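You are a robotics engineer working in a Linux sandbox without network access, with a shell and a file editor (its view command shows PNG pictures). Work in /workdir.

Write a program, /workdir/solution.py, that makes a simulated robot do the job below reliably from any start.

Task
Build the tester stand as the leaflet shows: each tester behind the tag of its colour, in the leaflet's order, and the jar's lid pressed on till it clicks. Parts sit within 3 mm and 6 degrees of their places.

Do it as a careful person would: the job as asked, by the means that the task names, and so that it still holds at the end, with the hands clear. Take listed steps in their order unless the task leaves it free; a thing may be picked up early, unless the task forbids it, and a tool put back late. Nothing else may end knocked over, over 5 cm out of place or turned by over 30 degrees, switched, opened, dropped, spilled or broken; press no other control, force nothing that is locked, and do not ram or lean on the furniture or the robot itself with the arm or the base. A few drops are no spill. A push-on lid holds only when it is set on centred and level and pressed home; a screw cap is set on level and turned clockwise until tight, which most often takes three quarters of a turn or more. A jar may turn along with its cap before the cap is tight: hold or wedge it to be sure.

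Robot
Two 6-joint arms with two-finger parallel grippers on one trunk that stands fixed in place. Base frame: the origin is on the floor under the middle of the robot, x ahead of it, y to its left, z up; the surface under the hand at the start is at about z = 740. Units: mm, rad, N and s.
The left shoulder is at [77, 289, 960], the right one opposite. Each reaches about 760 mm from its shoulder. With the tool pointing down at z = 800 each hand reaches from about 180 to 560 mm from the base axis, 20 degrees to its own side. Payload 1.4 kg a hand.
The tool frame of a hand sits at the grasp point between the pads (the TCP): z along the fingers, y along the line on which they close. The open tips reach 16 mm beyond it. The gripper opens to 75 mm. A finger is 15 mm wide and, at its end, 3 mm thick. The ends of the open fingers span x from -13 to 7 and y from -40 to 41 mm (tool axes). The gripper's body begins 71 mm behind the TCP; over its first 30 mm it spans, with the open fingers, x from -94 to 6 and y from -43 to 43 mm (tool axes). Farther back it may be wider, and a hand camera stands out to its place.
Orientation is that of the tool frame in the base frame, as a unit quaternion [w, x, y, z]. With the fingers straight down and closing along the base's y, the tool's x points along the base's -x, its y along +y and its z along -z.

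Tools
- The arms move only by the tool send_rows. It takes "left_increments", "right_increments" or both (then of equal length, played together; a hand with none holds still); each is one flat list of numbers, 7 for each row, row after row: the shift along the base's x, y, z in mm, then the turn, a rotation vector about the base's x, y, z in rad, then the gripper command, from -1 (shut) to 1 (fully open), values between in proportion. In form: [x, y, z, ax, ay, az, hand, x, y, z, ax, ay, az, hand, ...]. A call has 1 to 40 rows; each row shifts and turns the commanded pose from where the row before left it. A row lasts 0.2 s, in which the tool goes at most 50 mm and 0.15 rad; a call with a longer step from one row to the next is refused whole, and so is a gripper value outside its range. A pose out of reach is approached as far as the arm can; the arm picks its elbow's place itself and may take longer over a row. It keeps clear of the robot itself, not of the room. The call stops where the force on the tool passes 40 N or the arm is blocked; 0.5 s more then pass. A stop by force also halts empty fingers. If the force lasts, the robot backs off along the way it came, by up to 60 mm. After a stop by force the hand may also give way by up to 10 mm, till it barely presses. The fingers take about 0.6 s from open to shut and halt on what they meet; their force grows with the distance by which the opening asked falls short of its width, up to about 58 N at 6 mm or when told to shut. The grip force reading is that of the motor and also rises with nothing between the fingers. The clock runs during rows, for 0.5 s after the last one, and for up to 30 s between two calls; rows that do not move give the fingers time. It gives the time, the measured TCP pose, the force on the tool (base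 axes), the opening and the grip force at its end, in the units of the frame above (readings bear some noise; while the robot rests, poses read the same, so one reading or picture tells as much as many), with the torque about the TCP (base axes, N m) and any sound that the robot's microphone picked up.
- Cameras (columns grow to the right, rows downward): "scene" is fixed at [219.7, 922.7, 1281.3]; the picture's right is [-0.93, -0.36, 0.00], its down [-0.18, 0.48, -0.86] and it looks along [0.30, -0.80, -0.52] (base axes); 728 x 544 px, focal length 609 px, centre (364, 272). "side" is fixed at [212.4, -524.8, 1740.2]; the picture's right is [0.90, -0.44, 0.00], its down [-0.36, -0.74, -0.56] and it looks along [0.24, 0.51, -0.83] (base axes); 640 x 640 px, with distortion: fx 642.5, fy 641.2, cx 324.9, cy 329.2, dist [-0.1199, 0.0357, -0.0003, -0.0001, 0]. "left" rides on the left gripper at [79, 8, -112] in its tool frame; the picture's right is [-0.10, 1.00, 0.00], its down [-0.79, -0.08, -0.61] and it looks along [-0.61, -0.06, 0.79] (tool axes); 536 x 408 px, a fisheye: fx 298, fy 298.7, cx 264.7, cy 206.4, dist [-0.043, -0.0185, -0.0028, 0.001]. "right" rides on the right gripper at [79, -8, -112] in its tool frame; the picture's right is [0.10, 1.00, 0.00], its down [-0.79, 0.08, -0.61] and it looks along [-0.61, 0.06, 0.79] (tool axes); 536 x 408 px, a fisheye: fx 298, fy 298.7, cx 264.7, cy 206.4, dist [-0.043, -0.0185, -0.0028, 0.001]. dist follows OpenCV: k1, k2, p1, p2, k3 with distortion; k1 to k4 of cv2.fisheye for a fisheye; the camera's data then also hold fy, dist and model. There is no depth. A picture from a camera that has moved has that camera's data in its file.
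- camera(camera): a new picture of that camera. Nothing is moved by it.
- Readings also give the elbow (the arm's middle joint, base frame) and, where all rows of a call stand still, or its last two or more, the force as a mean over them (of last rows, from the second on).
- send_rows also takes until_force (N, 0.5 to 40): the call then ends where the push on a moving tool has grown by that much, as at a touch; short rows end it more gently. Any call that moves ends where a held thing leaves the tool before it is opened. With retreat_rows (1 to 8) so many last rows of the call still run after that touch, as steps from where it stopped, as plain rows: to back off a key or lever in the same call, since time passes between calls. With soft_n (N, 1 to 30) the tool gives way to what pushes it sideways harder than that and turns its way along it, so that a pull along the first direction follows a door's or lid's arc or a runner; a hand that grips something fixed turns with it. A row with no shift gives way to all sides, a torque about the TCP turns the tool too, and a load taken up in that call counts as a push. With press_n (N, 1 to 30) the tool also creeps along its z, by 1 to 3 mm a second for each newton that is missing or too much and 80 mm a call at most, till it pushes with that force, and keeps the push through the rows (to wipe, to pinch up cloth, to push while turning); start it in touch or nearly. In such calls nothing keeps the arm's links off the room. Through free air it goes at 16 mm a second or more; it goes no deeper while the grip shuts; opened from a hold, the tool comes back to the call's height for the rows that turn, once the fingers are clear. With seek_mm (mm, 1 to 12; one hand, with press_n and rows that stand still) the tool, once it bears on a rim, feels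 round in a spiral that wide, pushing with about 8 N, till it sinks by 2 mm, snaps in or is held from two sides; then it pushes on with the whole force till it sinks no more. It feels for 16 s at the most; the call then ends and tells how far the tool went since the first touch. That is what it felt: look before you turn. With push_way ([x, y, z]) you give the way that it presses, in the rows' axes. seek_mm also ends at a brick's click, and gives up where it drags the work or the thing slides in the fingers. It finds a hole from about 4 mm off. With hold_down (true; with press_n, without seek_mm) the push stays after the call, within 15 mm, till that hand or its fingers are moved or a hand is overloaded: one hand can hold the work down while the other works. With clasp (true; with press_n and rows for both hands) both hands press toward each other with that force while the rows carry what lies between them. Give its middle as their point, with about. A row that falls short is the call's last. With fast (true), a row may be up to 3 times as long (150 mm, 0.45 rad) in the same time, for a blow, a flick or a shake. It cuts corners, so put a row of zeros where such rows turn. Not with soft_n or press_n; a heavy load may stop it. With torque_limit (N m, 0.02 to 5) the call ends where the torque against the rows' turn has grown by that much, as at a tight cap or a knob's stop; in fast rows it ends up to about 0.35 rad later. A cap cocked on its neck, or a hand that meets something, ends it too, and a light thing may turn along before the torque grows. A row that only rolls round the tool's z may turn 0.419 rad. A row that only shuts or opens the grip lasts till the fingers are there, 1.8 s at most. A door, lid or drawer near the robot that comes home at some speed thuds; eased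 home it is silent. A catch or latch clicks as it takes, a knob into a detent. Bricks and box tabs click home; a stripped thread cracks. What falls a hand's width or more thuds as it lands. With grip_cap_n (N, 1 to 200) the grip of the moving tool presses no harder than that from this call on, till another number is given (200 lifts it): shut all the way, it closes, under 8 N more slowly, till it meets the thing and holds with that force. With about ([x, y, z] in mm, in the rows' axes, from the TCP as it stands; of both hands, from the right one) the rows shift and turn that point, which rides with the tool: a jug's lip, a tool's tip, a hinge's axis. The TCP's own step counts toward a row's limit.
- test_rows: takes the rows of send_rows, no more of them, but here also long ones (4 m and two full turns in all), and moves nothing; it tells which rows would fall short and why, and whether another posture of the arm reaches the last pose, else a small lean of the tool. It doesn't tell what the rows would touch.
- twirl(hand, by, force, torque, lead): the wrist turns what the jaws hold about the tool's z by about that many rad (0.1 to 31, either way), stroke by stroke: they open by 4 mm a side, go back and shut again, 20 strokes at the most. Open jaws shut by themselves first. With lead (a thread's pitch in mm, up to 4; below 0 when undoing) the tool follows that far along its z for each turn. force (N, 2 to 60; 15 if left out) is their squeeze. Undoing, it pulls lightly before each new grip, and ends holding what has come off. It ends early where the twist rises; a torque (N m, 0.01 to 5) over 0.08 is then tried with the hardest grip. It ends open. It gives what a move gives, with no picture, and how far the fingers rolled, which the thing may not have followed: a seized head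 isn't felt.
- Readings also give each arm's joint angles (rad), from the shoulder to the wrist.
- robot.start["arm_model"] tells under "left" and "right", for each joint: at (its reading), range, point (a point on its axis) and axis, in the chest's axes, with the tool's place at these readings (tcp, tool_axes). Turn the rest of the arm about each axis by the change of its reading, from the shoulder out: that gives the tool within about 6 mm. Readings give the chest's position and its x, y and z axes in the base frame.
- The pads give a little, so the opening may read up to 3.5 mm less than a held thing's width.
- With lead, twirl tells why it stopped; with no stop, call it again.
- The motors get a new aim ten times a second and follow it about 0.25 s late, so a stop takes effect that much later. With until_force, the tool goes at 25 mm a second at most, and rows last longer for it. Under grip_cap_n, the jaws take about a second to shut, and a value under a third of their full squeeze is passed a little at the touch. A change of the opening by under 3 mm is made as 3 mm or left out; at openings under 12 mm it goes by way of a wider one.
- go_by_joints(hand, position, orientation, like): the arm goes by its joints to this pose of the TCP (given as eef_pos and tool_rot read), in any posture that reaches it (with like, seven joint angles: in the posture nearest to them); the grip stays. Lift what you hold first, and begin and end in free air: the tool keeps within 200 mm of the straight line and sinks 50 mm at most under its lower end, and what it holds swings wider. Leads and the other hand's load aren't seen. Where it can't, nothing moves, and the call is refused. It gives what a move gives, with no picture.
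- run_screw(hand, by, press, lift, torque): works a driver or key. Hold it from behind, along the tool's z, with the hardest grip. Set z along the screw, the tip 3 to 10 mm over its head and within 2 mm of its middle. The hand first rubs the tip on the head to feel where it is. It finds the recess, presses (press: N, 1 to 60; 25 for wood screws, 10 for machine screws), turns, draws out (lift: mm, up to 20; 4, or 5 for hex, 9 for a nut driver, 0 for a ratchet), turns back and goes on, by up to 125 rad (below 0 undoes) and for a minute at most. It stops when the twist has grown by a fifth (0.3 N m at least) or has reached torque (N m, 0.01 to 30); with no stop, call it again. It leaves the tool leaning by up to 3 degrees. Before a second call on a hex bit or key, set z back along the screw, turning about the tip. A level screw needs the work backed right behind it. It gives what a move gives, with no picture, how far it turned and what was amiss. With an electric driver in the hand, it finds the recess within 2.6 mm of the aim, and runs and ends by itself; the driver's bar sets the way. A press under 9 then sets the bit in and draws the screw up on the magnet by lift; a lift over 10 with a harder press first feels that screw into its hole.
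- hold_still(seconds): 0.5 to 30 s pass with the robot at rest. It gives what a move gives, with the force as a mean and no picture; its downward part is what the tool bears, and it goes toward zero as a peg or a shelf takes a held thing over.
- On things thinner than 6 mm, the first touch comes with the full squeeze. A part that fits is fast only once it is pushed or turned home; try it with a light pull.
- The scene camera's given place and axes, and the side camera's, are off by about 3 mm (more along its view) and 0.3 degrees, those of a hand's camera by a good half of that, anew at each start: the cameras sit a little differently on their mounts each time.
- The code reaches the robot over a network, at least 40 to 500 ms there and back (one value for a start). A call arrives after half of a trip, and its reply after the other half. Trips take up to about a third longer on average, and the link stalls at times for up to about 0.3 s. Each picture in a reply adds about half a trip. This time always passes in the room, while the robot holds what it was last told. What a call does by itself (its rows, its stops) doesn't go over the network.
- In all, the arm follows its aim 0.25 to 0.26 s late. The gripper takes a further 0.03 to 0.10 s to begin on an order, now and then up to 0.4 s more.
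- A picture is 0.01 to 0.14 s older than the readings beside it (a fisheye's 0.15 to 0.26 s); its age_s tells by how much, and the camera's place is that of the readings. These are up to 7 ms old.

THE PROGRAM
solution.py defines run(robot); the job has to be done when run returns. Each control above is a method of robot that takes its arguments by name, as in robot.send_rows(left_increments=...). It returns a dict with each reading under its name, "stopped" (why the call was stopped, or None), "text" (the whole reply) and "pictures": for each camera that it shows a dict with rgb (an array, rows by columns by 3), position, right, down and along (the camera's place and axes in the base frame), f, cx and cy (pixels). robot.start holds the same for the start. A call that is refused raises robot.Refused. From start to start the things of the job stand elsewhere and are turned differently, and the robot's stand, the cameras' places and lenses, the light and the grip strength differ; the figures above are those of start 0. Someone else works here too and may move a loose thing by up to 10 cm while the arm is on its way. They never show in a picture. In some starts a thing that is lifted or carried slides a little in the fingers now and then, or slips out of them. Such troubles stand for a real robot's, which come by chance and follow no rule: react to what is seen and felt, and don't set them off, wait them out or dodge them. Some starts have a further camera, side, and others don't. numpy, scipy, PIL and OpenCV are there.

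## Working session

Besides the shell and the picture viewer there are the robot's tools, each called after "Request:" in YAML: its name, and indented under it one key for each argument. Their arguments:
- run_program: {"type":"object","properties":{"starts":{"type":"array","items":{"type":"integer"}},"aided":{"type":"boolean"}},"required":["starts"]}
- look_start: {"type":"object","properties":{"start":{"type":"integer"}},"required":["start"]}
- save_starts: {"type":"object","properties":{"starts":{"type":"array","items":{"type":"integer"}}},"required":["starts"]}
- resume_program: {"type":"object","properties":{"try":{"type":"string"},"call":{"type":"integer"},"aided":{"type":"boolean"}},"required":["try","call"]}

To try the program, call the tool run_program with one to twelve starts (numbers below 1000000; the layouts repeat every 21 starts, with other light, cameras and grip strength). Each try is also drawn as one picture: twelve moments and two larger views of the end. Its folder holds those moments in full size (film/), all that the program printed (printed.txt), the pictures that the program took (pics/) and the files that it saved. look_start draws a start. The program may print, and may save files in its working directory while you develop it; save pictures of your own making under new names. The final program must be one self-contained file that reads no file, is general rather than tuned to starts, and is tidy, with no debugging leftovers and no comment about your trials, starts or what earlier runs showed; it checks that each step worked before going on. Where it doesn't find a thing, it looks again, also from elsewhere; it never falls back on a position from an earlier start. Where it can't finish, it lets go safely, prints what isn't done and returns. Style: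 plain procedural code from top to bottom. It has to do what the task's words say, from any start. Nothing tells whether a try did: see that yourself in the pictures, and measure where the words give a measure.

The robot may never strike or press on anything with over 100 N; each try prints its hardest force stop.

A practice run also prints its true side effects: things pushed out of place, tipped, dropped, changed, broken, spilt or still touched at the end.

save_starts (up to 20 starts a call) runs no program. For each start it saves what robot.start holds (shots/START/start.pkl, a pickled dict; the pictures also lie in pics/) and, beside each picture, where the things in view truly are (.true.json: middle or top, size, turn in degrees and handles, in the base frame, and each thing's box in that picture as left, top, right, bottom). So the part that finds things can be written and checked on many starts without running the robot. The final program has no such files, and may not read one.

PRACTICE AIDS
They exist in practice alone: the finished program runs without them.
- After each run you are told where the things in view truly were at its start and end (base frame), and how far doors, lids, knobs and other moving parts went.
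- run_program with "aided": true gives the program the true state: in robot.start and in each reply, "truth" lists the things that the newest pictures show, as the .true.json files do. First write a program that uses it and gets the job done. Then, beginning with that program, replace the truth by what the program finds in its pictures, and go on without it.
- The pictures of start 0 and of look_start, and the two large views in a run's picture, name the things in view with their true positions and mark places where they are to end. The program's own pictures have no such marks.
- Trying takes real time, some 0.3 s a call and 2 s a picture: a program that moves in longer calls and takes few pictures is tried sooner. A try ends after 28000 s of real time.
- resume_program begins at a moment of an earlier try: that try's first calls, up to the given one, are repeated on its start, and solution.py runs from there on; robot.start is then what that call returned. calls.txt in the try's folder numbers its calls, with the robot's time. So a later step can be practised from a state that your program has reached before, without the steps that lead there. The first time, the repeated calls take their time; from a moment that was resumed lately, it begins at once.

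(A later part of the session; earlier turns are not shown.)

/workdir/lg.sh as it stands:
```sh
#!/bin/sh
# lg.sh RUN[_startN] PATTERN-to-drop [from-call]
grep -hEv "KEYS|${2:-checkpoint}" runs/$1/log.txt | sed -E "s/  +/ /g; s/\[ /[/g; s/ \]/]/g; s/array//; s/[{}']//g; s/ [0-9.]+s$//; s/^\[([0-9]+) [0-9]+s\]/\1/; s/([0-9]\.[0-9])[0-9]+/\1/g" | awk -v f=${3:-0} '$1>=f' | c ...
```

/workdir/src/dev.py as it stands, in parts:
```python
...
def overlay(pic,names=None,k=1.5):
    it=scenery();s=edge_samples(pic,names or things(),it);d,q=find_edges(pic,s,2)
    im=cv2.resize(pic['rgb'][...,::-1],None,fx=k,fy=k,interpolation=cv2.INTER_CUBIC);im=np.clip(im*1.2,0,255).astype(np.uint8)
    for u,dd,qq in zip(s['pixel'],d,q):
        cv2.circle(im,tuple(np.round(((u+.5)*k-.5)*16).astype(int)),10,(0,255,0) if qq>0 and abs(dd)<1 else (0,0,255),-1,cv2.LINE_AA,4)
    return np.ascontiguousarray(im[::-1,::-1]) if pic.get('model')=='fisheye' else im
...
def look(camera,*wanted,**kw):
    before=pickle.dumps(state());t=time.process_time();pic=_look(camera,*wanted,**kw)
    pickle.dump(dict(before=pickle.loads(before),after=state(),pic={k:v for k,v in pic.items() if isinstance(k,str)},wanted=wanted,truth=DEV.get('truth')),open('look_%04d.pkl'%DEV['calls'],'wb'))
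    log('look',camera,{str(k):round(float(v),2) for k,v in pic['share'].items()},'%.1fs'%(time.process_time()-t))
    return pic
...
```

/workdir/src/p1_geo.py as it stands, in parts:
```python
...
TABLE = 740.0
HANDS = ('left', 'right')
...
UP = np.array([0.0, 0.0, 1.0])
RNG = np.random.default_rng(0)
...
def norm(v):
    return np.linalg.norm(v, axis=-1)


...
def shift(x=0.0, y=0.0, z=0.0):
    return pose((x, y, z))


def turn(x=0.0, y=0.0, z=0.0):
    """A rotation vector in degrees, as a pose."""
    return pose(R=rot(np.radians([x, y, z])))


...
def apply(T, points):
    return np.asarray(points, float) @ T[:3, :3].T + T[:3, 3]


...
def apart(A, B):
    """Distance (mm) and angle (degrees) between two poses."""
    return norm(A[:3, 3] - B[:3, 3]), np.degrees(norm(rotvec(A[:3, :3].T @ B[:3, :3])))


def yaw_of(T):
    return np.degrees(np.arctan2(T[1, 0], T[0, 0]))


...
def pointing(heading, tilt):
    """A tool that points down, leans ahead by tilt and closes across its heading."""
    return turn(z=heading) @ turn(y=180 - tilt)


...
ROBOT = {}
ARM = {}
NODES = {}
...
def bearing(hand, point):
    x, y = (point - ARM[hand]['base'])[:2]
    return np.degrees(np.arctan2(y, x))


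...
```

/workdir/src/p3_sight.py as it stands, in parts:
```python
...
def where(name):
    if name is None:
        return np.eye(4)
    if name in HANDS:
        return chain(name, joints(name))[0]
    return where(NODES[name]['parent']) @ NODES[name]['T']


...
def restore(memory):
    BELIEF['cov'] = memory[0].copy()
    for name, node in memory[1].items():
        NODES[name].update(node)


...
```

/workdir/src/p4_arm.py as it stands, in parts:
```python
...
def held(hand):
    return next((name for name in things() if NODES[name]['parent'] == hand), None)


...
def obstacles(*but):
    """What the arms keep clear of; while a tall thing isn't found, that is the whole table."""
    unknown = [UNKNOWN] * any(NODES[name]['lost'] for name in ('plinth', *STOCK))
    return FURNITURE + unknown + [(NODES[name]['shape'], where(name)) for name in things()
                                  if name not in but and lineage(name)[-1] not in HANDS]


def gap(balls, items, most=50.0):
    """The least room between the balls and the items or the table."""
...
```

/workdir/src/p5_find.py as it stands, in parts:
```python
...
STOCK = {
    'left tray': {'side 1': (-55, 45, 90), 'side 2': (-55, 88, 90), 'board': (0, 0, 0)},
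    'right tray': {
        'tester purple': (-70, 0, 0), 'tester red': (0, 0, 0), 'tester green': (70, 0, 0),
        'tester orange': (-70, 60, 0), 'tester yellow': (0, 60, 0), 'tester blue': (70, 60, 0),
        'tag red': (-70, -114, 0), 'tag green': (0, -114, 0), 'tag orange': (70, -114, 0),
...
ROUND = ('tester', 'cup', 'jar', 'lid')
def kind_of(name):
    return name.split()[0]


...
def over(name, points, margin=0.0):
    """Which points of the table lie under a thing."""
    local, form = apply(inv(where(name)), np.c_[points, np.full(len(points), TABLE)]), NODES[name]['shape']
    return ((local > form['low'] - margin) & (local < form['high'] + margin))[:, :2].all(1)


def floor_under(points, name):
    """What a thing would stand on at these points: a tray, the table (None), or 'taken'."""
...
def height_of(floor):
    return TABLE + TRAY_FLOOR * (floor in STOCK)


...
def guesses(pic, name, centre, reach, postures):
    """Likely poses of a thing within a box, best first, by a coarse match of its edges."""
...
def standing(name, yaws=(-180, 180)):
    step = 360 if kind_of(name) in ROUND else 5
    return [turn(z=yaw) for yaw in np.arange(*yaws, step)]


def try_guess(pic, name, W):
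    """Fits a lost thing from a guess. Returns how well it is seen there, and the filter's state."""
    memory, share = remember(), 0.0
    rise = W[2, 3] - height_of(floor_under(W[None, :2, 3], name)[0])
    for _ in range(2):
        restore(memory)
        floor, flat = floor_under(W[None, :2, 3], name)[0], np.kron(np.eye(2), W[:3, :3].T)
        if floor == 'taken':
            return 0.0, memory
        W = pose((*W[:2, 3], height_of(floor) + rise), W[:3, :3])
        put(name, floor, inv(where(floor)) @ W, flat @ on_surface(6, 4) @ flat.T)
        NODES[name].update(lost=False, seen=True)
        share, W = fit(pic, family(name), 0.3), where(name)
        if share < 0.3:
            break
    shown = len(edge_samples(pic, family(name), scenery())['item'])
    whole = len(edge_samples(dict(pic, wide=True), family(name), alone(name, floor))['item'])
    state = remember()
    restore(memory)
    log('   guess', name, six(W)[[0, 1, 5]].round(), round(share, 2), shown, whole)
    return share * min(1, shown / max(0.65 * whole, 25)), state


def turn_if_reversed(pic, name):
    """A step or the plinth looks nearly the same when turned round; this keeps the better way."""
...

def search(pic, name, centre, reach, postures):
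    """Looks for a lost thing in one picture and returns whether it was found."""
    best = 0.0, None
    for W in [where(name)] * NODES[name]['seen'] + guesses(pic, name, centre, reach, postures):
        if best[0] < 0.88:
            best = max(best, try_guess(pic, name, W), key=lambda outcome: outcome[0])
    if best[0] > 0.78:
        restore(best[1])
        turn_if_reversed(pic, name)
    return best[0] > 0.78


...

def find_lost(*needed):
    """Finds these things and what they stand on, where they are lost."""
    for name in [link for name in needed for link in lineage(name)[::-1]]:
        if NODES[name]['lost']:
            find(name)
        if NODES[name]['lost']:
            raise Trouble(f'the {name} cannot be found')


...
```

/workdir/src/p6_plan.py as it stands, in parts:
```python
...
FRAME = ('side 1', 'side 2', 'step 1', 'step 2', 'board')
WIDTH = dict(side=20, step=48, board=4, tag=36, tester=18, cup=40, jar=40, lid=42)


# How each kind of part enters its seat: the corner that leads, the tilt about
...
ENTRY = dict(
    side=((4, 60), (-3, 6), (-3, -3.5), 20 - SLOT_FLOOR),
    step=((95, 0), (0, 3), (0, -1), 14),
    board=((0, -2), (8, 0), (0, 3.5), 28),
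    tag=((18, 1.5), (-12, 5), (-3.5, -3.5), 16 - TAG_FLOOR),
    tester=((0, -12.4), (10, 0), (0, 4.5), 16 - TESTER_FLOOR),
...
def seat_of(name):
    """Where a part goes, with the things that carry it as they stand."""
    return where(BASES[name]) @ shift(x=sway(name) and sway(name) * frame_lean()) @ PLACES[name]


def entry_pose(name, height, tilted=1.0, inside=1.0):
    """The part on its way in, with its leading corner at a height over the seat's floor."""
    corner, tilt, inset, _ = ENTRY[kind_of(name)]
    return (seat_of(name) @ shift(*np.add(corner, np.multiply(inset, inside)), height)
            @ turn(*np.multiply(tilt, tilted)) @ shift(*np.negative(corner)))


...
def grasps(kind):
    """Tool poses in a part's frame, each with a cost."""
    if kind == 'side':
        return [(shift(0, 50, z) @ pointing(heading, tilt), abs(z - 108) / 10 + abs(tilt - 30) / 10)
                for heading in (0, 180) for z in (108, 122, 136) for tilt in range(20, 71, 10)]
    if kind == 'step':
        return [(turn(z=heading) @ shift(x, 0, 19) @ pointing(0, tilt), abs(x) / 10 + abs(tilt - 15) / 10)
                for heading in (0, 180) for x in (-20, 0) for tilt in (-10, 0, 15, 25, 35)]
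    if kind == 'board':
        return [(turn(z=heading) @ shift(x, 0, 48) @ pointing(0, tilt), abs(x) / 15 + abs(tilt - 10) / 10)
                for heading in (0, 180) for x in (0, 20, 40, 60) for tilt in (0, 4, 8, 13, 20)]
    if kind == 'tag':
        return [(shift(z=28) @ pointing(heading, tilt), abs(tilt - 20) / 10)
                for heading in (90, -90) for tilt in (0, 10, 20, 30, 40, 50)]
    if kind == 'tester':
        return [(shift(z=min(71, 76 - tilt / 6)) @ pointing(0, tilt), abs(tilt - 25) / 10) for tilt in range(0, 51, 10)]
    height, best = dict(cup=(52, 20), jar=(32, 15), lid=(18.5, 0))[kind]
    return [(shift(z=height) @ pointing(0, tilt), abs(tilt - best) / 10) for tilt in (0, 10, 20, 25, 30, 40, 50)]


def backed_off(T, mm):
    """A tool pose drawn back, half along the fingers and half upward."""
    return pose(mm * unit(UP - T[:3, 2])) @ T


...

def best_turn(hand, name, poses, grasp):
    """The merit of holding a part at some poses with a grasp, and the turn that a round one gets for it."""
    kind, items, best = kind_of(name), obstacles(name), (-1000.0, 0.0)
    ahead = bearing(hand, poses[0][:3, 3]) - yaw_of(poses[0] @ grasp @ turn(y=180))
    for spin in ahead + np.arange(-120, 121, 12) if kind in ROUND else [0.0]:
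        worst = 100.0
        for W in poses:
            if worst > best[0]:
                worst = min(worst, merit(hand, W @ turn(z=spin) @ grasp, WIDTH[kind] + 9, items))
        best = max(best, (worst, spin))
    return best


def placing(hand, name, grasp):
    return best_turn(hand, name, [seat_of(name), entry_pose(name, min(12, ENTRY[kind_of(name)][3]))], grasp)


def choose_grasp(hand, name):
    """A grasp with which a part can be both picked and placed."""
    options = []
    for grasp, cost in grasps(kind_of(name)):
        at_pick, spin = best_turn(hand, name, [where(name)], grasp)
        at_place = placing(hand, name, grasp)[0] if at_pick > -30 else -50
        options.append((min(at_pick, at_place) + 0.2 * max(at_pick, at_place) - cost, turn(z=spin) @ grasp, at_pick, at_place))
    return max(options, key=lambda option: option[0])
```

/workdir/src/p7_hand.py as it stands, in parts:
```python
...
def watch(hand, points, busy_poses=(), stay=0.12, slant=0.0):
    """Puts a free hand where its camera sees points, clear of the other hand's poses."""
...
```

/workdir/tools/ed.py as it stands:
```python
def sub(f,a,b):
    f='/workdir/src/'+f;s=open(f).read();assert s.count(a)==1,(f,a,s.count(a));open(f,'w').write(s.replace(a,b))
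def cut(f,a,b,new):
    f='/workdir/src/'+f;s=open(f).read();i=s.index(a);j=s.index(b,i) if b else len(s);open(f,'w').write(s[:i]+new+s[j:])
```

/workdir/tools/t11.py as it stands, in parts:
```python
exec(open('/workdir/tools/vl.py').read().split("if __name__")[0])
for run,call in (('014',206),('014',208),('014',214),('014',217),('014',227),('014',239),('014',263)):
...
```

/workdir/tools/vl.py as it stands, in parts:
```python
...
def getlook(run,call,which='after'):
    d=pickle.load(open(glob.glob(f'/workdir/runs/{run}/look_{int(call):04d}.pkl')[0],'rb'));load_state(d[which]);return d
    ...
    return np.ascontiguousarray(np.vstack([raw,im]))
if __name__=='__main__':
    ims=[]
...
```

View /workdir/viz/v.png

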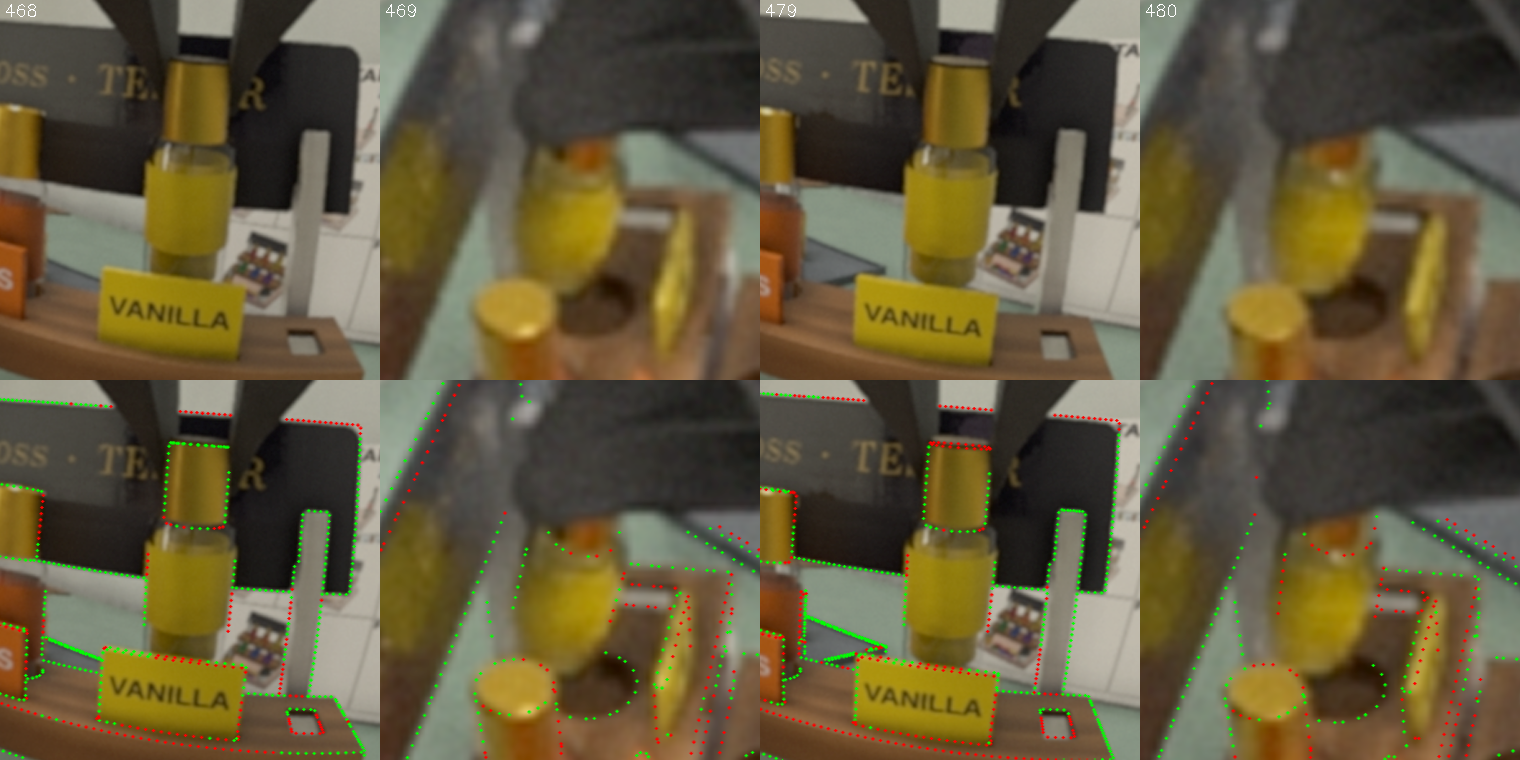

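```bash
cd /workdir && ./lg.sh 028_start4 "checkpoint|guess|look|watch" 210 | head -32; echo; ./lg.sh 028_start5 "checkpoint|guess|look|watch" 165 | head -18;  ./lg.sh 028_start5 "checkpoint|guess|look|watch" 570 | head -8; echo; ./lg.sh 028_start15 "checkpoint|guess|look|watch" 100 | head -22
```

```text
213 DONE step 2 [-0.1 0.6 0.0 -0.0 0.0 -0.0] lean 0.1 (([-0.3, 0.6, 0. , 0.]), 0)
213 PICK board [-5.0 -5.7 6.4] [0. 0. 48.] 4.0
224 shut [-1.0 8.1 -28.3 -2.8 0.8 0.2] 12.8
226 TROUBLE the fingers missed the board
226 PICK board [-4.5 -5.3 7.0] [0. 0. 48.] 4.0
237 shut [1.3 7.7 -29.5 -5.2 1.0 0.2] 12.8
239 TROUBLE the fingers missed the board
239 PICK board [-10.3 -11.1 7.1] [0. 0. 48.] 4.0
249 shut [-0.2 4.0 -29.5 -4.4 1.0 0.4] 13.0
251 TROUBLE the fingers missed the board
251 PICK board [-12.3 -11.1 -1.1] [0. 0. 48.] 0.0
262 shut [1.4 5.8 -28.3 -2.9 1.0 -0.0] 13.0
264 TROUBLE the fingers missed the board
264 PICK board [-7.5 -8.3 7.0] [0. 0. 48.] 4.0
274 shut [-0.8 -0.5 -3.2 -1.5 0.3 0.2] 3.8
282 aimed [-0.0 -0.0 0.3 0.1 -0.2 0.1]
283 pressed [8.1 -2.0 12.2 -0.2 -2.3 -0.7] 16.7
284 wiggled [7.3 -2.6 10.5 -0.2 -2.1 -0.4] 14.8
294 aimed [0.7 -0.4 -1.2 -0.0 0.0 -0.0]
295 pressed [8.4 -0.5 12.1 0.1 -2.5 -0.4] 17.0
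296 wiggled [7.8 -2.2 10.9 -0.2 -2.2 -0.4] 15.3
306 aimed [0.0 0.5 -1.6 -0.0 0.1 0.1]
307 pressed [8.0 -1.0 12.1 0.4 -2.6 -0.4] 17.2
308 wiggled [8.2 -2.4 10.8 -0.2 -2.2 -0.1] 15.3
310 TROUBLE the board does not go in
318 aimed [-0.5 0.7 0.1 0.1 0.0 0.]
319 pressed [-1.4 0.1 -0.0 0.0 0.4 0.2] 0.7
321 relaxed [-2.2 0.1 0.5 0.1 0.3 0.1]
325 DONE board [0.2 1.2 -0.0 -0.0 0.1 0.1] lean -0.1 (([0.2, -0.2 , 0. , -0.]), 0)
325 PICK tag red [8.8 9.8 9.9] [0. 0. 28.] 50.0
335 shut [1.4 1.0 -1.1 0.0 0.4 -0.1] 35.5
347 aimed [1.5 1.6 0.3 0.3 -0.2 -0.2]

173 shut [0.2 -0.8 -1.6 0.3 0.1 0.1] 47.9
184 aimed [-0.2 0.3 -0.3 0. -0.2 -0.1]
185 pressed [-1.7 0.2 7.4 -0.3 0.1 0.1] 7.9
186 wiggled [4.7 -0.9 4.0 -0.2 -0.9 0.2] 6.0
196 aimed [0.6 0.7 0.1 -0.1 -0.1 0.0]
197 pressed [-4.7 -0.3 6.0 0.0 0.9 -0.1] 7.8
198 wiggled [1.9 -1.5 3.7 -0.2 -0.4 0.0] 4.7
208 aimed [0.3 -0.8 -0.5 -0.2 0.0 -0.1]
209 pressed [-3.6 -0.4 5.7 -0.1 0.8 -0.] 7.3
210 wiggled [1.7 0.4 3.2 -0.1 -0.3 0.2] 4.0
212 TROUBLE the step 1 does not go in
220 aimed [1.2 -1.1 1.7 0.0 -0.2 -0.0]
221 pressed [-0.2 -0.4 5.2 -0.0 0.0 0.0] 5.4
222 wiggled [4.3 -0.5 3.5 -0.4 -0.5 0.0] 4.8
233 aimed [0.7 -0.2 0.5 0.0 -0.2 -0.0]
234 pressed [-0.8 0.3 5.9 0.0 0.3 -0.0] 6.5
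235 wiggled [1.5 -0.2 3.0 -0.1 -0.3 -0.2] 3.8
243 aimed [-0.0 0.1 -0.7 0.2 0.2 -0.0]
572 DONE tester green [0.1 0.0 0.0 1.4 -0.0 -2.8] lean 0.1 (([0. , -1.1, 0. , 2.]), 0)
572 PICK tester blue [11.5 10. 10.] [0. 0. 71.] 30.0
582 shut [1.9 -0.3 1.7 -0.2 0.3 0.1] 23.0
584 TROUBLE the fingers missed the tester blue
584 PICK tester blue [11.5 10. 10.] [0. 0. 71.] 30.0
592 shut [-4.3 -0.2 -3.0 -0.1 -0.2 -0.0] 17.1
604 aimed [-0.6 0.4 -0.3 0.1 -0.3 0.0]
605 pressed [-2.1 -2.6 -0.3 -0.1 0.2 0.3] -0.2

103 DONE side 2 [0.0 -0.2 -0.0 0.0 -0.1 -0.0] lean -0.0 (([0.3, -0.0, 0. , -0.]), 0)
103 PICK step 1 [7.2 5.3 9.7] [0. 0. 19.] 15.0
113 shut [0.3 0.8 -1.0 -0.2 0.0 0.3] 47.9
124 aimed [-0.0 0.2 0.2 -0.0 -0.0 -0.2]
125 pressed [-2. 0.3 7.3 0.2 0.4 0.1] 8.3
126 wiggled [4.1 -1.1 3.8 -0.2 -1.0 0.1] 5.9
134 aimed [-0.2 0.2 -0.6 -0.2 -0.0 0.1]
135 pressed [-3.1 0.2 6.6 0.2 0.8 0.1] 8.3
136 wiggled [2.6 -0.9 3.4 -0.4 -0.6 0.0] 4.8
146 aimed [1.0 -0.1 -0.6 0.2 -0.2 -0.0]
147 pressed [-3.0 0.8 5.4 0.2 0.7 0.2] 7.0
148 wiggled [1.9 -1.2 3.4 -0.3 -0.6 -0.0] 4.7
150 TROUBLE the step 1 does not go in
158 aimed [-0.2 -1.4 -0.8 -0.1 0.0 -0.0]
159 pressed [-0.8 0.3 -0.1 -0.1 0.1 -0.0] 0.2
161 relaxed [-1.4 0.2 0.0 -0.0 -0.1 -0.0]
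165 DONE step 1 [0.5 0.4 -0.0 0.0 -0.0 -0.] lean 0.0 (([1.1, 0.0, 0. , 0.]), 0)
165 PICK step 2 [1.8 -0.1 9.6] [0. 0. 19.] 15.0
175 shut [-0.0 -0.2 -4.2 0.1 0.1 -0.1] 47.9
185 aimed [0.6 -0.7 -1.2 -0.1 0.1 -0.1]
186 pressed [-0.1 0.5 -0.8 -0.2 0.1 -0.0] -0.5
188 relaxed [0.1 -0.4 0.4 0.0 0.1 0.]
```

```bash
cd /workdir && ./lg.sh 028_start7 "checkpoint" 677 | grep -vE "guess.* (0\.[0-6]|-1.0) " | head -24; cat > tools/vp.py <<'E'
# vp.py RUN call ... : whole pictures with overlay -> viz/v.png
exec(open('/workdir/tools/vl.py').read().split("if __name__")[0])
ims=[]
for c in sys.argv[2:]:
    d=getlook(sys.argv[1],c);pic=dict(d['pic']);im=overlay(pic,k=1) if os.environ.get('O') else pic['rgb'][...,::-1][::(-1 if pic.get('model')=='fisheye' else 1),::(-1 if pic.get('model')=='fisheye' else 1)]
    im=np.ascontiguousarray(cv2.resize(im,(536,408)));cv2.putText(im,c,(4,16),0,.55,(255,255,255));ims.append(im)
while len(ims)%3 and len(ims)>3:ims.append(0*ims[0])
cv2.imwrite('/workdir/viz/v.png',np.vstack([np.hstack(ims[k:k+3]) for k in range(0,len(ims),3)]))
E
python tools/vp.py 028_start7 662 665 666 669 671 673
```

```text
677 look right plinth: 0.8, right tray: 0.8
678 look scene plinth: 0.8, left tray: 0.9, right tray: 0.9
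678 guess lid [758. -101. 180.] 0.7 22 22
678 guess lid [760. -103. 180.] 0.7 21 21
679 look side right tray: 0.6, plinth: 0.7, left tray: 0.7
679 watch right 0.2 [554.5 -233.0 855.9 -66.6 152.0 8.7] 2
681 look right plinth: 0.8, right tray: 0.7
681 watch right -0.3 [509.7 -83.6 999.8 2.8 149.9 -0.7] 2
683 look right plinth: 0.8, right tray: 0.9, left tray: 0.9
683 watch right -0.1 [519.8 -211.9 999.8 22.9 148.4 -6.1] 2
685 look right right tray: 0.8
685 watch right 0.0 [535.4 -112.1 851.5 -54.0 141.3 14.4] 2
687 look right plinth: 0.7, right tray: 0.4
687 TROUBLE the lid cannot be found
687 watch right -0.1 [531.3 -158.9 943.2 11.8 149.5 -3.1] 2
689 look right plinth: 0.8, right tray: 0.8
690 look scene plinth: 0.8, left tray: 0.9, right tray: 0.9
690 guess lid [758. -102. 180.] 0.7 21 21
691 look side right tray: 0.6, plinth: 0.7, left tray: 0.7
691 watch right 0.2 [554.6 -233.0 855.8 -66.5 152.1 8.7] 2
693 look right plinth: 0.7, right tray: 0.8
693 guess lid [837. 21. 180.] 0.7 16 24
693 watch right -0.3 [509.8 -83.7 999.7 2.8 149.9 -0.7] 2
695 look right plinth: 0.8, right tray: 0.8, left tray: 0.9
```

View /workdir/viz/v.png

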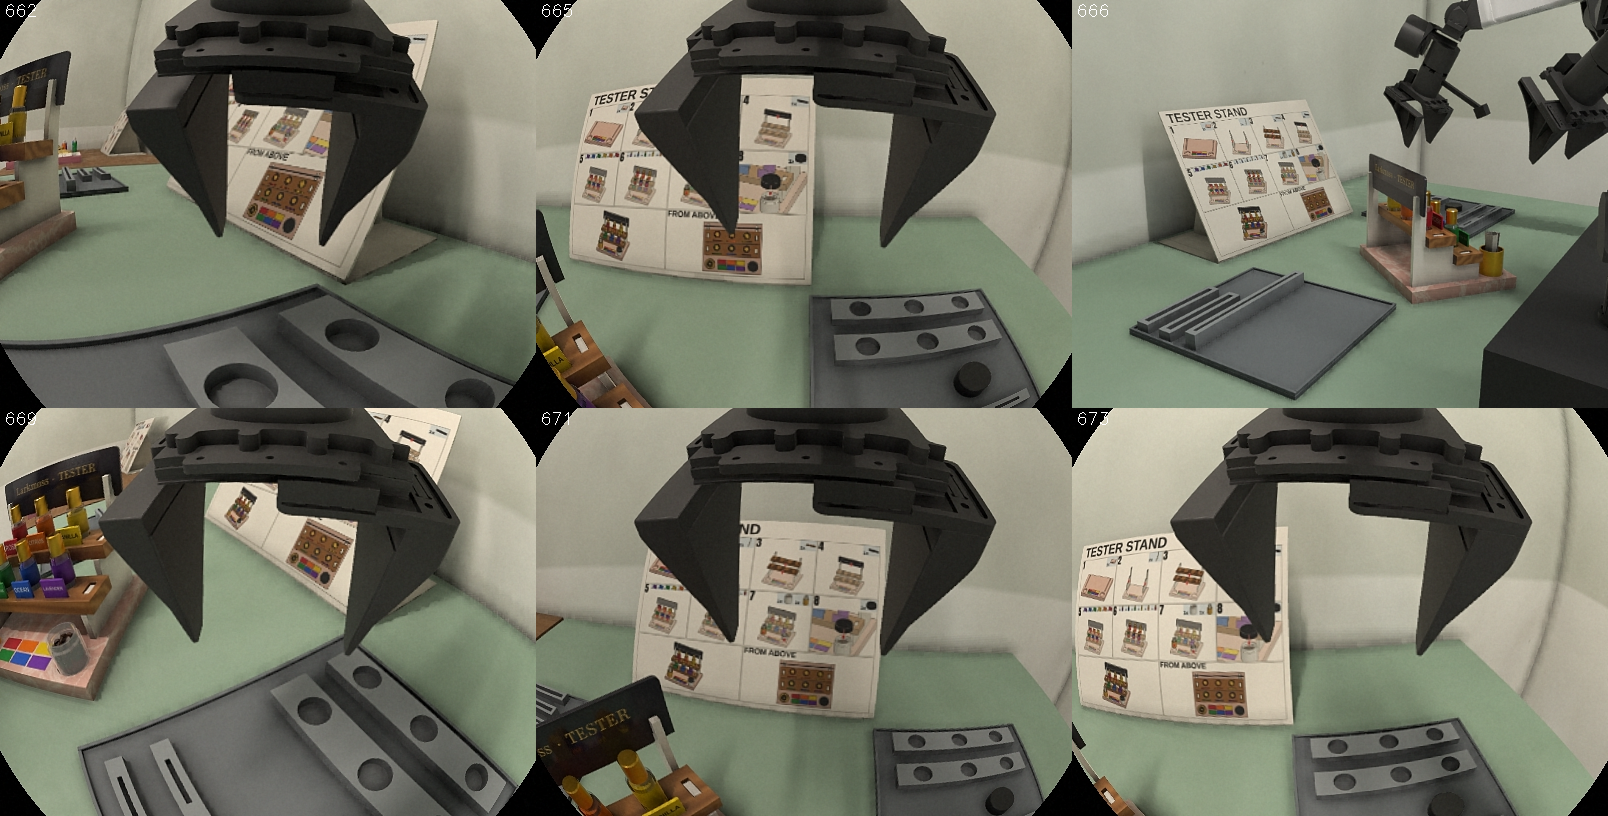

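```bash
cd /workdir && grep -h FOUND runs/028_*/log.txt | cut -c1-150; ./lg.sh 028_start7 "checkpoint" 0 | awk '/FOUND/{exit} /lid|look|watch/' | tail -14; c=$(grep "guess lid" runs/028_start7/log.txt | head -1 | sed -E 's/^\[([0-9]+).*/\1/'); O=1 python tools/vp.py 028_start7 $c $((c+1)) $((c+2)) 2>&1 | tail -1 || true; ls runs/028_start7 | grep look_00[01]
```

```text
[14 160s] FOUND pl 4/0 | le 4/0 | ri 4/0 | st 4/0 | st 4/0 | cup l [47, 51] | jar r [-40, -64] | lid r [40, -64]
[10 157s] FOUND pl 4/0 | le 4/0 | ri 4/0 | st 4/0 | st 3/0 | cup l [91, 47] | jar r [-40, -64] | lid r [39, -64]
[11 139s] FOUND pl 4/0 | le 5/0 | ri 5/0 | st 4/0 | st 5/0 | cup l [73, 84] | jar r [-29, -53] | lid r [39, -64]
[11 171s] FOUND pl 1/0 | le 2/0 | ri 1/0 | st 1/0 | st 2/0 | cup l [85, 43] | jar r [-58, -52] | lid r [40, -64]
[11 162s] FOUND pl 1/0 | le 1/0 | ri 1/0 | st 1/0 | st 1/0 | cup l [78, 45] | jar r [-36, -61] | lid r [40, -64]
[12 184s] FOUND pl 1/0 | le 0/0 | ri 1/0 | st 1/0 | st 0/0 | cup l [56, 43] | jar r [-40, -64] | lid r [41, -64]
[12 112s] FOUND pl 4/0 | le 2/0 | ri 4/0 | st 3/0 | st 3/0 | cup l [58, 37] | jar r [-57, -61] | lid r [40, -64]
[14 228s] FOUND pl 0/0 | le 1/0 | ri 0/0 | st 0/0 | st 1/0 | cup l [99, 41] | jar r [-40, -64] | lid r [40, -64]
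[11 174s] FOUND pl 5/0 | le 5/0 | ri 5/0 | st 4/0 | st 5/0 | cup l [106, 67] | jar r [-40, -64] | lid r [40, -64]
[12 195s] FOUND pl 4/0 | le 4/0 | ri 4/0 | st 3/0 | st 3/0 | cup l [104, 48] | jar r [-40, -64] | lid r [40, -64]
[11 116s] FOUND pl 4/0 | le 3/0 | ri 4/0 | st 3/0 | st 3/0 | cup l [103, 56] | jar r [-41, -64] | lid r [29, -69]
[11 175s] FOUND pl 1/0 | le 0/0 | ri 2/0 | st 1/0 | st 1/0 | cup l [98, 58] | jar r [-40, -64] | lid r [-127, 53]
6 guess lid [656. -417. 180.] 0.1 47 47
6 guess lid [628. -333. 180.] 0.0 45 46
6 guess lid [554. -347. 180.] 0.1 70 70
7 look scene left tray: 0.9, right tray: 0.9, plinth: 0.9
7 guess lid [528. -343. -180.] 1.0 13 21
7 guess lid [452. -172. -180.] 0.4 33 33
7 guess lid [653. -182. -180.] 0.8 28 28
7 guess lid [533. -378. 180.] 0.7 16 20
7 guess lid [498. -389. 180.] -1.0 10 19
7 guess lid [449. -442. 180.] -1.0 9 21
7 watch left -0.0 [523.1 313.4 908.3 -63.5 153.2 8.3] 2
9 look left left tray: 0.8
10 look scene left tray: 0.9, right tray: 0.9, plinth: 0.9
11 look scene left tray: 0.8, right tray: 0.9, plinth: 0.9
IndexError: list index out of range
look_0001.pkl
look_0002.pkl
look_0003.pkl
look_0005.pkl
look_0006.pkl
look_0007.pkl
look_0009.pkl
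look_0010.pkl
look_0011.pkl
look_0014.pkl
look_0017.pkl
```

```bash
cd /workdir && ./lg.sh 028_start7 "checkpoint" 0 | head -46 | grep -E "jar|lid|look|watch" | cut -c1-60;  S=380 python tools/vl.py 028_start7 5:jar:200 6:jar:200 9:jar:200 7:jar:100
```

```text
1 look scene 
2 look scene right tray: 0.9
3 look scene left tray: 0.9, right tray: 0.9
3 watch right -0.0 [558.0 -320.9 908.8 -55.9 156.0 7.3] 2
5 look right right tray: 0.8, plinth: 0.8, left tray: 0.8
5 guess jar [608. -332. 180.] 0.3 43 51
5 guess jar [531. -262. -180.] 0.9 71 71
5 watch right -0.0 None 0
6 look right right tray: 0.8, plinth: 0.8, left tray: 0.8
6 guess lid [652. -431. 180.] 0.2 53 53
6 guess lid [611. -333. 180.] 0.5 39 44
6 guess lid [526. -341. 180.] 0.7 49 72
6 guess lid [656. -417. 180.] 0.1 47 47
6 guess lid [628. -333. 180.] 0.0 45 46
6 guess lid [554. -347. 180.] 0.1 70 70
7 look scene left tray: 0.9, right tray: 0.9, plinth: 0.9
7 guess lid [528. -343. -180.] 1.0 13 21
7 guess lid [452. -172. -180.] 0.4 33 33
7 guess lid [653. -182. -180.] 0.8 28 28
7 guess lid [533. -378. 180.] 0.7 16 20
7 guess lid [498. -389. 180.] -1.0 10 19
7 guess lid [449. -442. 180.] -1.0 9 21
7 watch left -0.0 [523.1 313.4 908.3 -63.5 153.2 8.3] 2
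9 look left left tray: 0.8
10 look scene left tray: 0.9, right tray: 0.9, plinth: 0.9
11 look scene left tray: 0.8, right tray: 0.9, plinth: 0.9
```

View /workdir/viz/v.png

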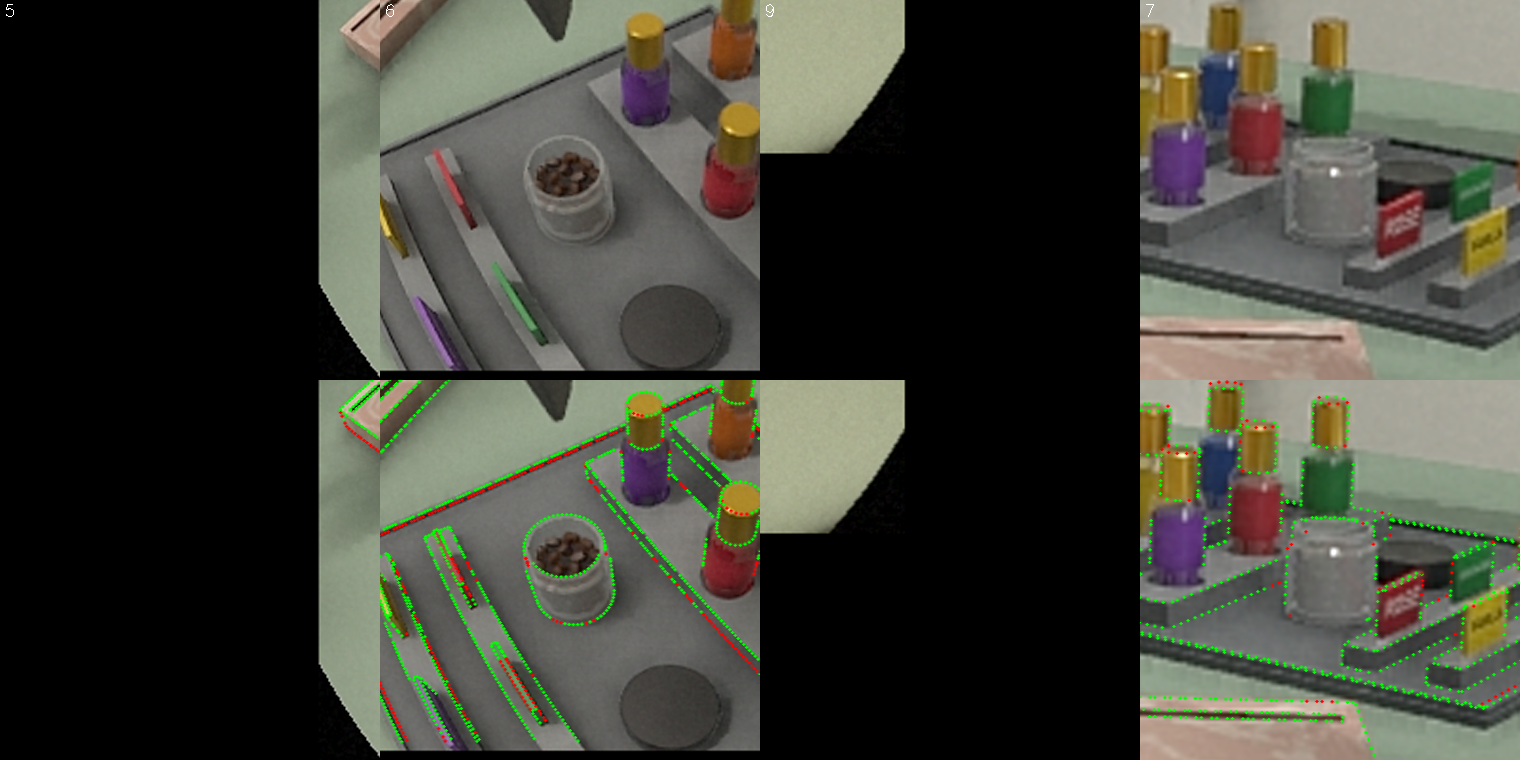

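```bash
cd /workdir && python - <<'E'
exec(open('/workdir/tools/ed.py').read())
# ---- finding
sub('p5_find.py','return share * min(1, shown / max(0.65 * whole, 25)), state','return share * min(1, shown / max(0.65 * whole, 50)), state, share')
sub('p5_find.py','            return 0.0, memory\n','            return 0.0, memory, 0.0\n')
sub('p5_find.py','"""Fits a lost thing from a guess. Returns how well it is seen there, and the filter\'s state."""','"""Fits a lost thing from a guess. Returns how sure the find is, the filter\'s state and how well it fits."""')
cut('p5_find.py','def search(','def find_lost(','''def search(pic, name, guessed):
    """Tries poses for a lost thing. If none is sure, it returns those that deserve a closer look."""
    outcomes = []
    for W in guessed:
        outcomes.append(try_guess(pic, name, W))
        if outcomes[-1][0] > 0.88:
            break
    sure, state, _ = max(outcomes, key=lambda outcome: outcome[0], default=(0, None, 0))
    if sure > 0.78:
        restore(state)
        turn_if_reversed(pic, name)
        return []
    return [where(state[1][name]['parent']) @ state[1][name]['T']
            for _, state, share in sorted(outcomes, key=lambda outcome: -outcome[2]) if share > 0.64]


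def hunting_grounds(name):
    """The middle and the half size of the parts of the table where a thing is looked for, in turn."""
    x, y, *reach = {'right tray': (590, -220, 100, 170), 'left tray': (560, 420, 100, 170),
                    'plinth': (500, 100, 130, 180)}.get(name, (420, 380, 190, 200))
    if name not in ('plinth', *STOCK) and kind_of(name) != 'step':
        tray = 'left tray' if name == 'cup' or name in STOCK['left tray'] else 'right tray'
        (x, y), reach = where(tray)[:2, 3], (170, 150)
    grounds = [(*where(name)[:2, 3], 125, 125)] * NODES[name]['seen'] + [(x, y, *reach)]
    return np.reshape(grounds + [(480, y, 280, 220) for y in sorted((-320, 80, 480), key=lambda v: abs(v - y))], (-1, 2, 2))


def look_at_spot(spot, half, stay):
    camera = min(HANDS, key=lambda hand: norm(spot - ARM[hand]['base']) + 1000 * bool(held(hand)))
    watch(camera, spot + list(itertools.product((-half, 0, half), (-half, 0, half), [0])), stay=stay, slant=1.2)
    return look(camera)


def find(name):
    """Looks for a lost thing with the fixed cameras, and with a hand's from several places."""
    postures, checked = standing(name, (-120, -59) if name in STOCK else (-180, 180)), []
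    views = [(0, 0), *ROBOT['fixed'], (-0.6, -0.4), (0.3, 0.6), (0.3, -0.6)]
    if kind_of(name) not in ROUND:
        views.sort(key=lambda view: view not in ROBOT['fixed'])
    for (centre, reach), view in itertools.product(hunting_grounds(name), views):
        if view in ROBOT['fixed']:
            pic = look(view)
        else:
            pic = look_at_spot(np.r_[centre + view * reach, TABLE + 15], 90, -1 if any(view) else 0.03)
        hints = search(pic, name, [where(name)] * NODES[name]['seen'] + guesses(pic, name, centre, reach, postures))
        for W in hints[:2]:
            if NODES[name]['lost'] and all(apart(W, V)[0] > 15 for V in checked):
                checked.append(W)
                search(look_at_spot(W[:3, 3] + 15 * UP, 45, -1), name, [W])
        if not NODES[name]['lost']:
            return


''')
# ---- grasps
cut('p6_plan.py',"    if kind == 'tester':\n        return [(shift(z=min(71",'def backed_off(','''    height, best = dict(tester=(71, 25), cup=(48, 20), jar=(31, 15), lid=(18.5, 0))[kind]
    return [(shift(x=-2 - tilt / 10 if kind == 'lid' else -3, z=min(height, 76 - tilt / 6)) @ pointing(0, tilt),
             abs(tilt - best) / 10) for tilt in range(0, 61, 10)]


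''')
sub('p6_plan.py','def best_turn(hand, name, poses, grasp):','def best_turn(hand, name, poses, grasp, room=PICK_ROOM):')
sub('p6_plan.py','WIDTH[kind] + 9, items','WIDTH[kind] + room, items')
sub('p6_plan.py',"entry_pose(name, min(12, ENTRY[kind_of(name)][3]))], grasp)","entry_pose(name, min(12, ENTRY[kind_of(name)][3]))], grasp, PLACE_ROOM)")
sub('p6_plan.py',"jar=40, lid=42)\n","jar=40, lid=42)\nPICK_ROOM, PLACE_ROOM = 15, 9\n")
cut('p6_plan.py','def choose_grasp(',None,'''def choose_grasp(hand, name, daring):
    """A grasp with which a part can be both picked and placed, and its merit; daring shuffles the choice."""
    options = []
    for grasp, cost in grasps(kind_of(name)):
        at_pick, spin = best_turn(hand, name, [where(name)], grasp)
        at_place = placing(hand, name, grasp)[0] if at_pick > -30 else -50
        score = min(at_pick, at_place) + 0.2 * max(at_pick, at_place) - cost + daring * RNG.normal()
        options.append((score, turn(z=spin) @ grasp, min(at_pick, at_place)))
    return max(options, key=lambda option: option[0])[1:]


def free_places(hand, name):
    """Poses on the table or on a tray in which a part is clear of all else, and handy for a hand."""
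    form, items, base, places = NODES[name]['shape'], obstacles(name), ARM[hand]['base'], []
    seat_yaw = yaw_of(seat_of(name)) - bearing(hand, seat_of(name)[:3, 3])
    for angle, r, yaw in itertools.product(range(-60, 61, 6), range(260, 481, 30), [0] if kind_of(name) in ROUND else (0, -35, 35)):
        W = shift(*base[:2], TABLE) @ turn(z=angle) @ shift(x=r) @ turn(z=seat_yaw + yaw)
        outline = apply(W, form['skin'])
        floors = set(floor_under(outline[:, :2], name))
        if len(floors) == 1 and 'taken' not in floors and outline[:, 0].min() > 210 and abs(outline[:, 1] - 80).max() < 560:
            floor = floors.pop()
            W[2, 3] = height_of(floor)
            lifted = np.c_[outline[:, :2], np.full(len(outline), W[2, 3] + 9), np.zeros(len(outline))]
            inner = not floor or over(floor, outline[:, :2], -12).all()
            room = gap(lifted + [0, 0, 40, 0], [(shape, shift(z=40) @ T) for shape, T in items], 8)
            if inner and room >= 8:
                places.append((gap(lifted + [0, 0, 40, 0], items, 40) - abs(r - 380) / 10 - abs(yaw) / 5, W))
    return [W for _, W in sorted(places, key=lambda place: -place[0])]
''')
E
grep -n "def over" -A6 src/p5_find.py
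```

```text
30:def over(name, points, margin=0.0):
31-    """Which points of the table lie under a thing."""
32-    local, form = apply(inv(where(name)), np.c_[points, np.full(len(points), TABLE)]), NODES[name]['shape']
33-    return ((local > form['low'] - margin) & (local < form['high'] + margin))[:, :2].all(1)
34-
35-
36-def floor_under(points, name):
```

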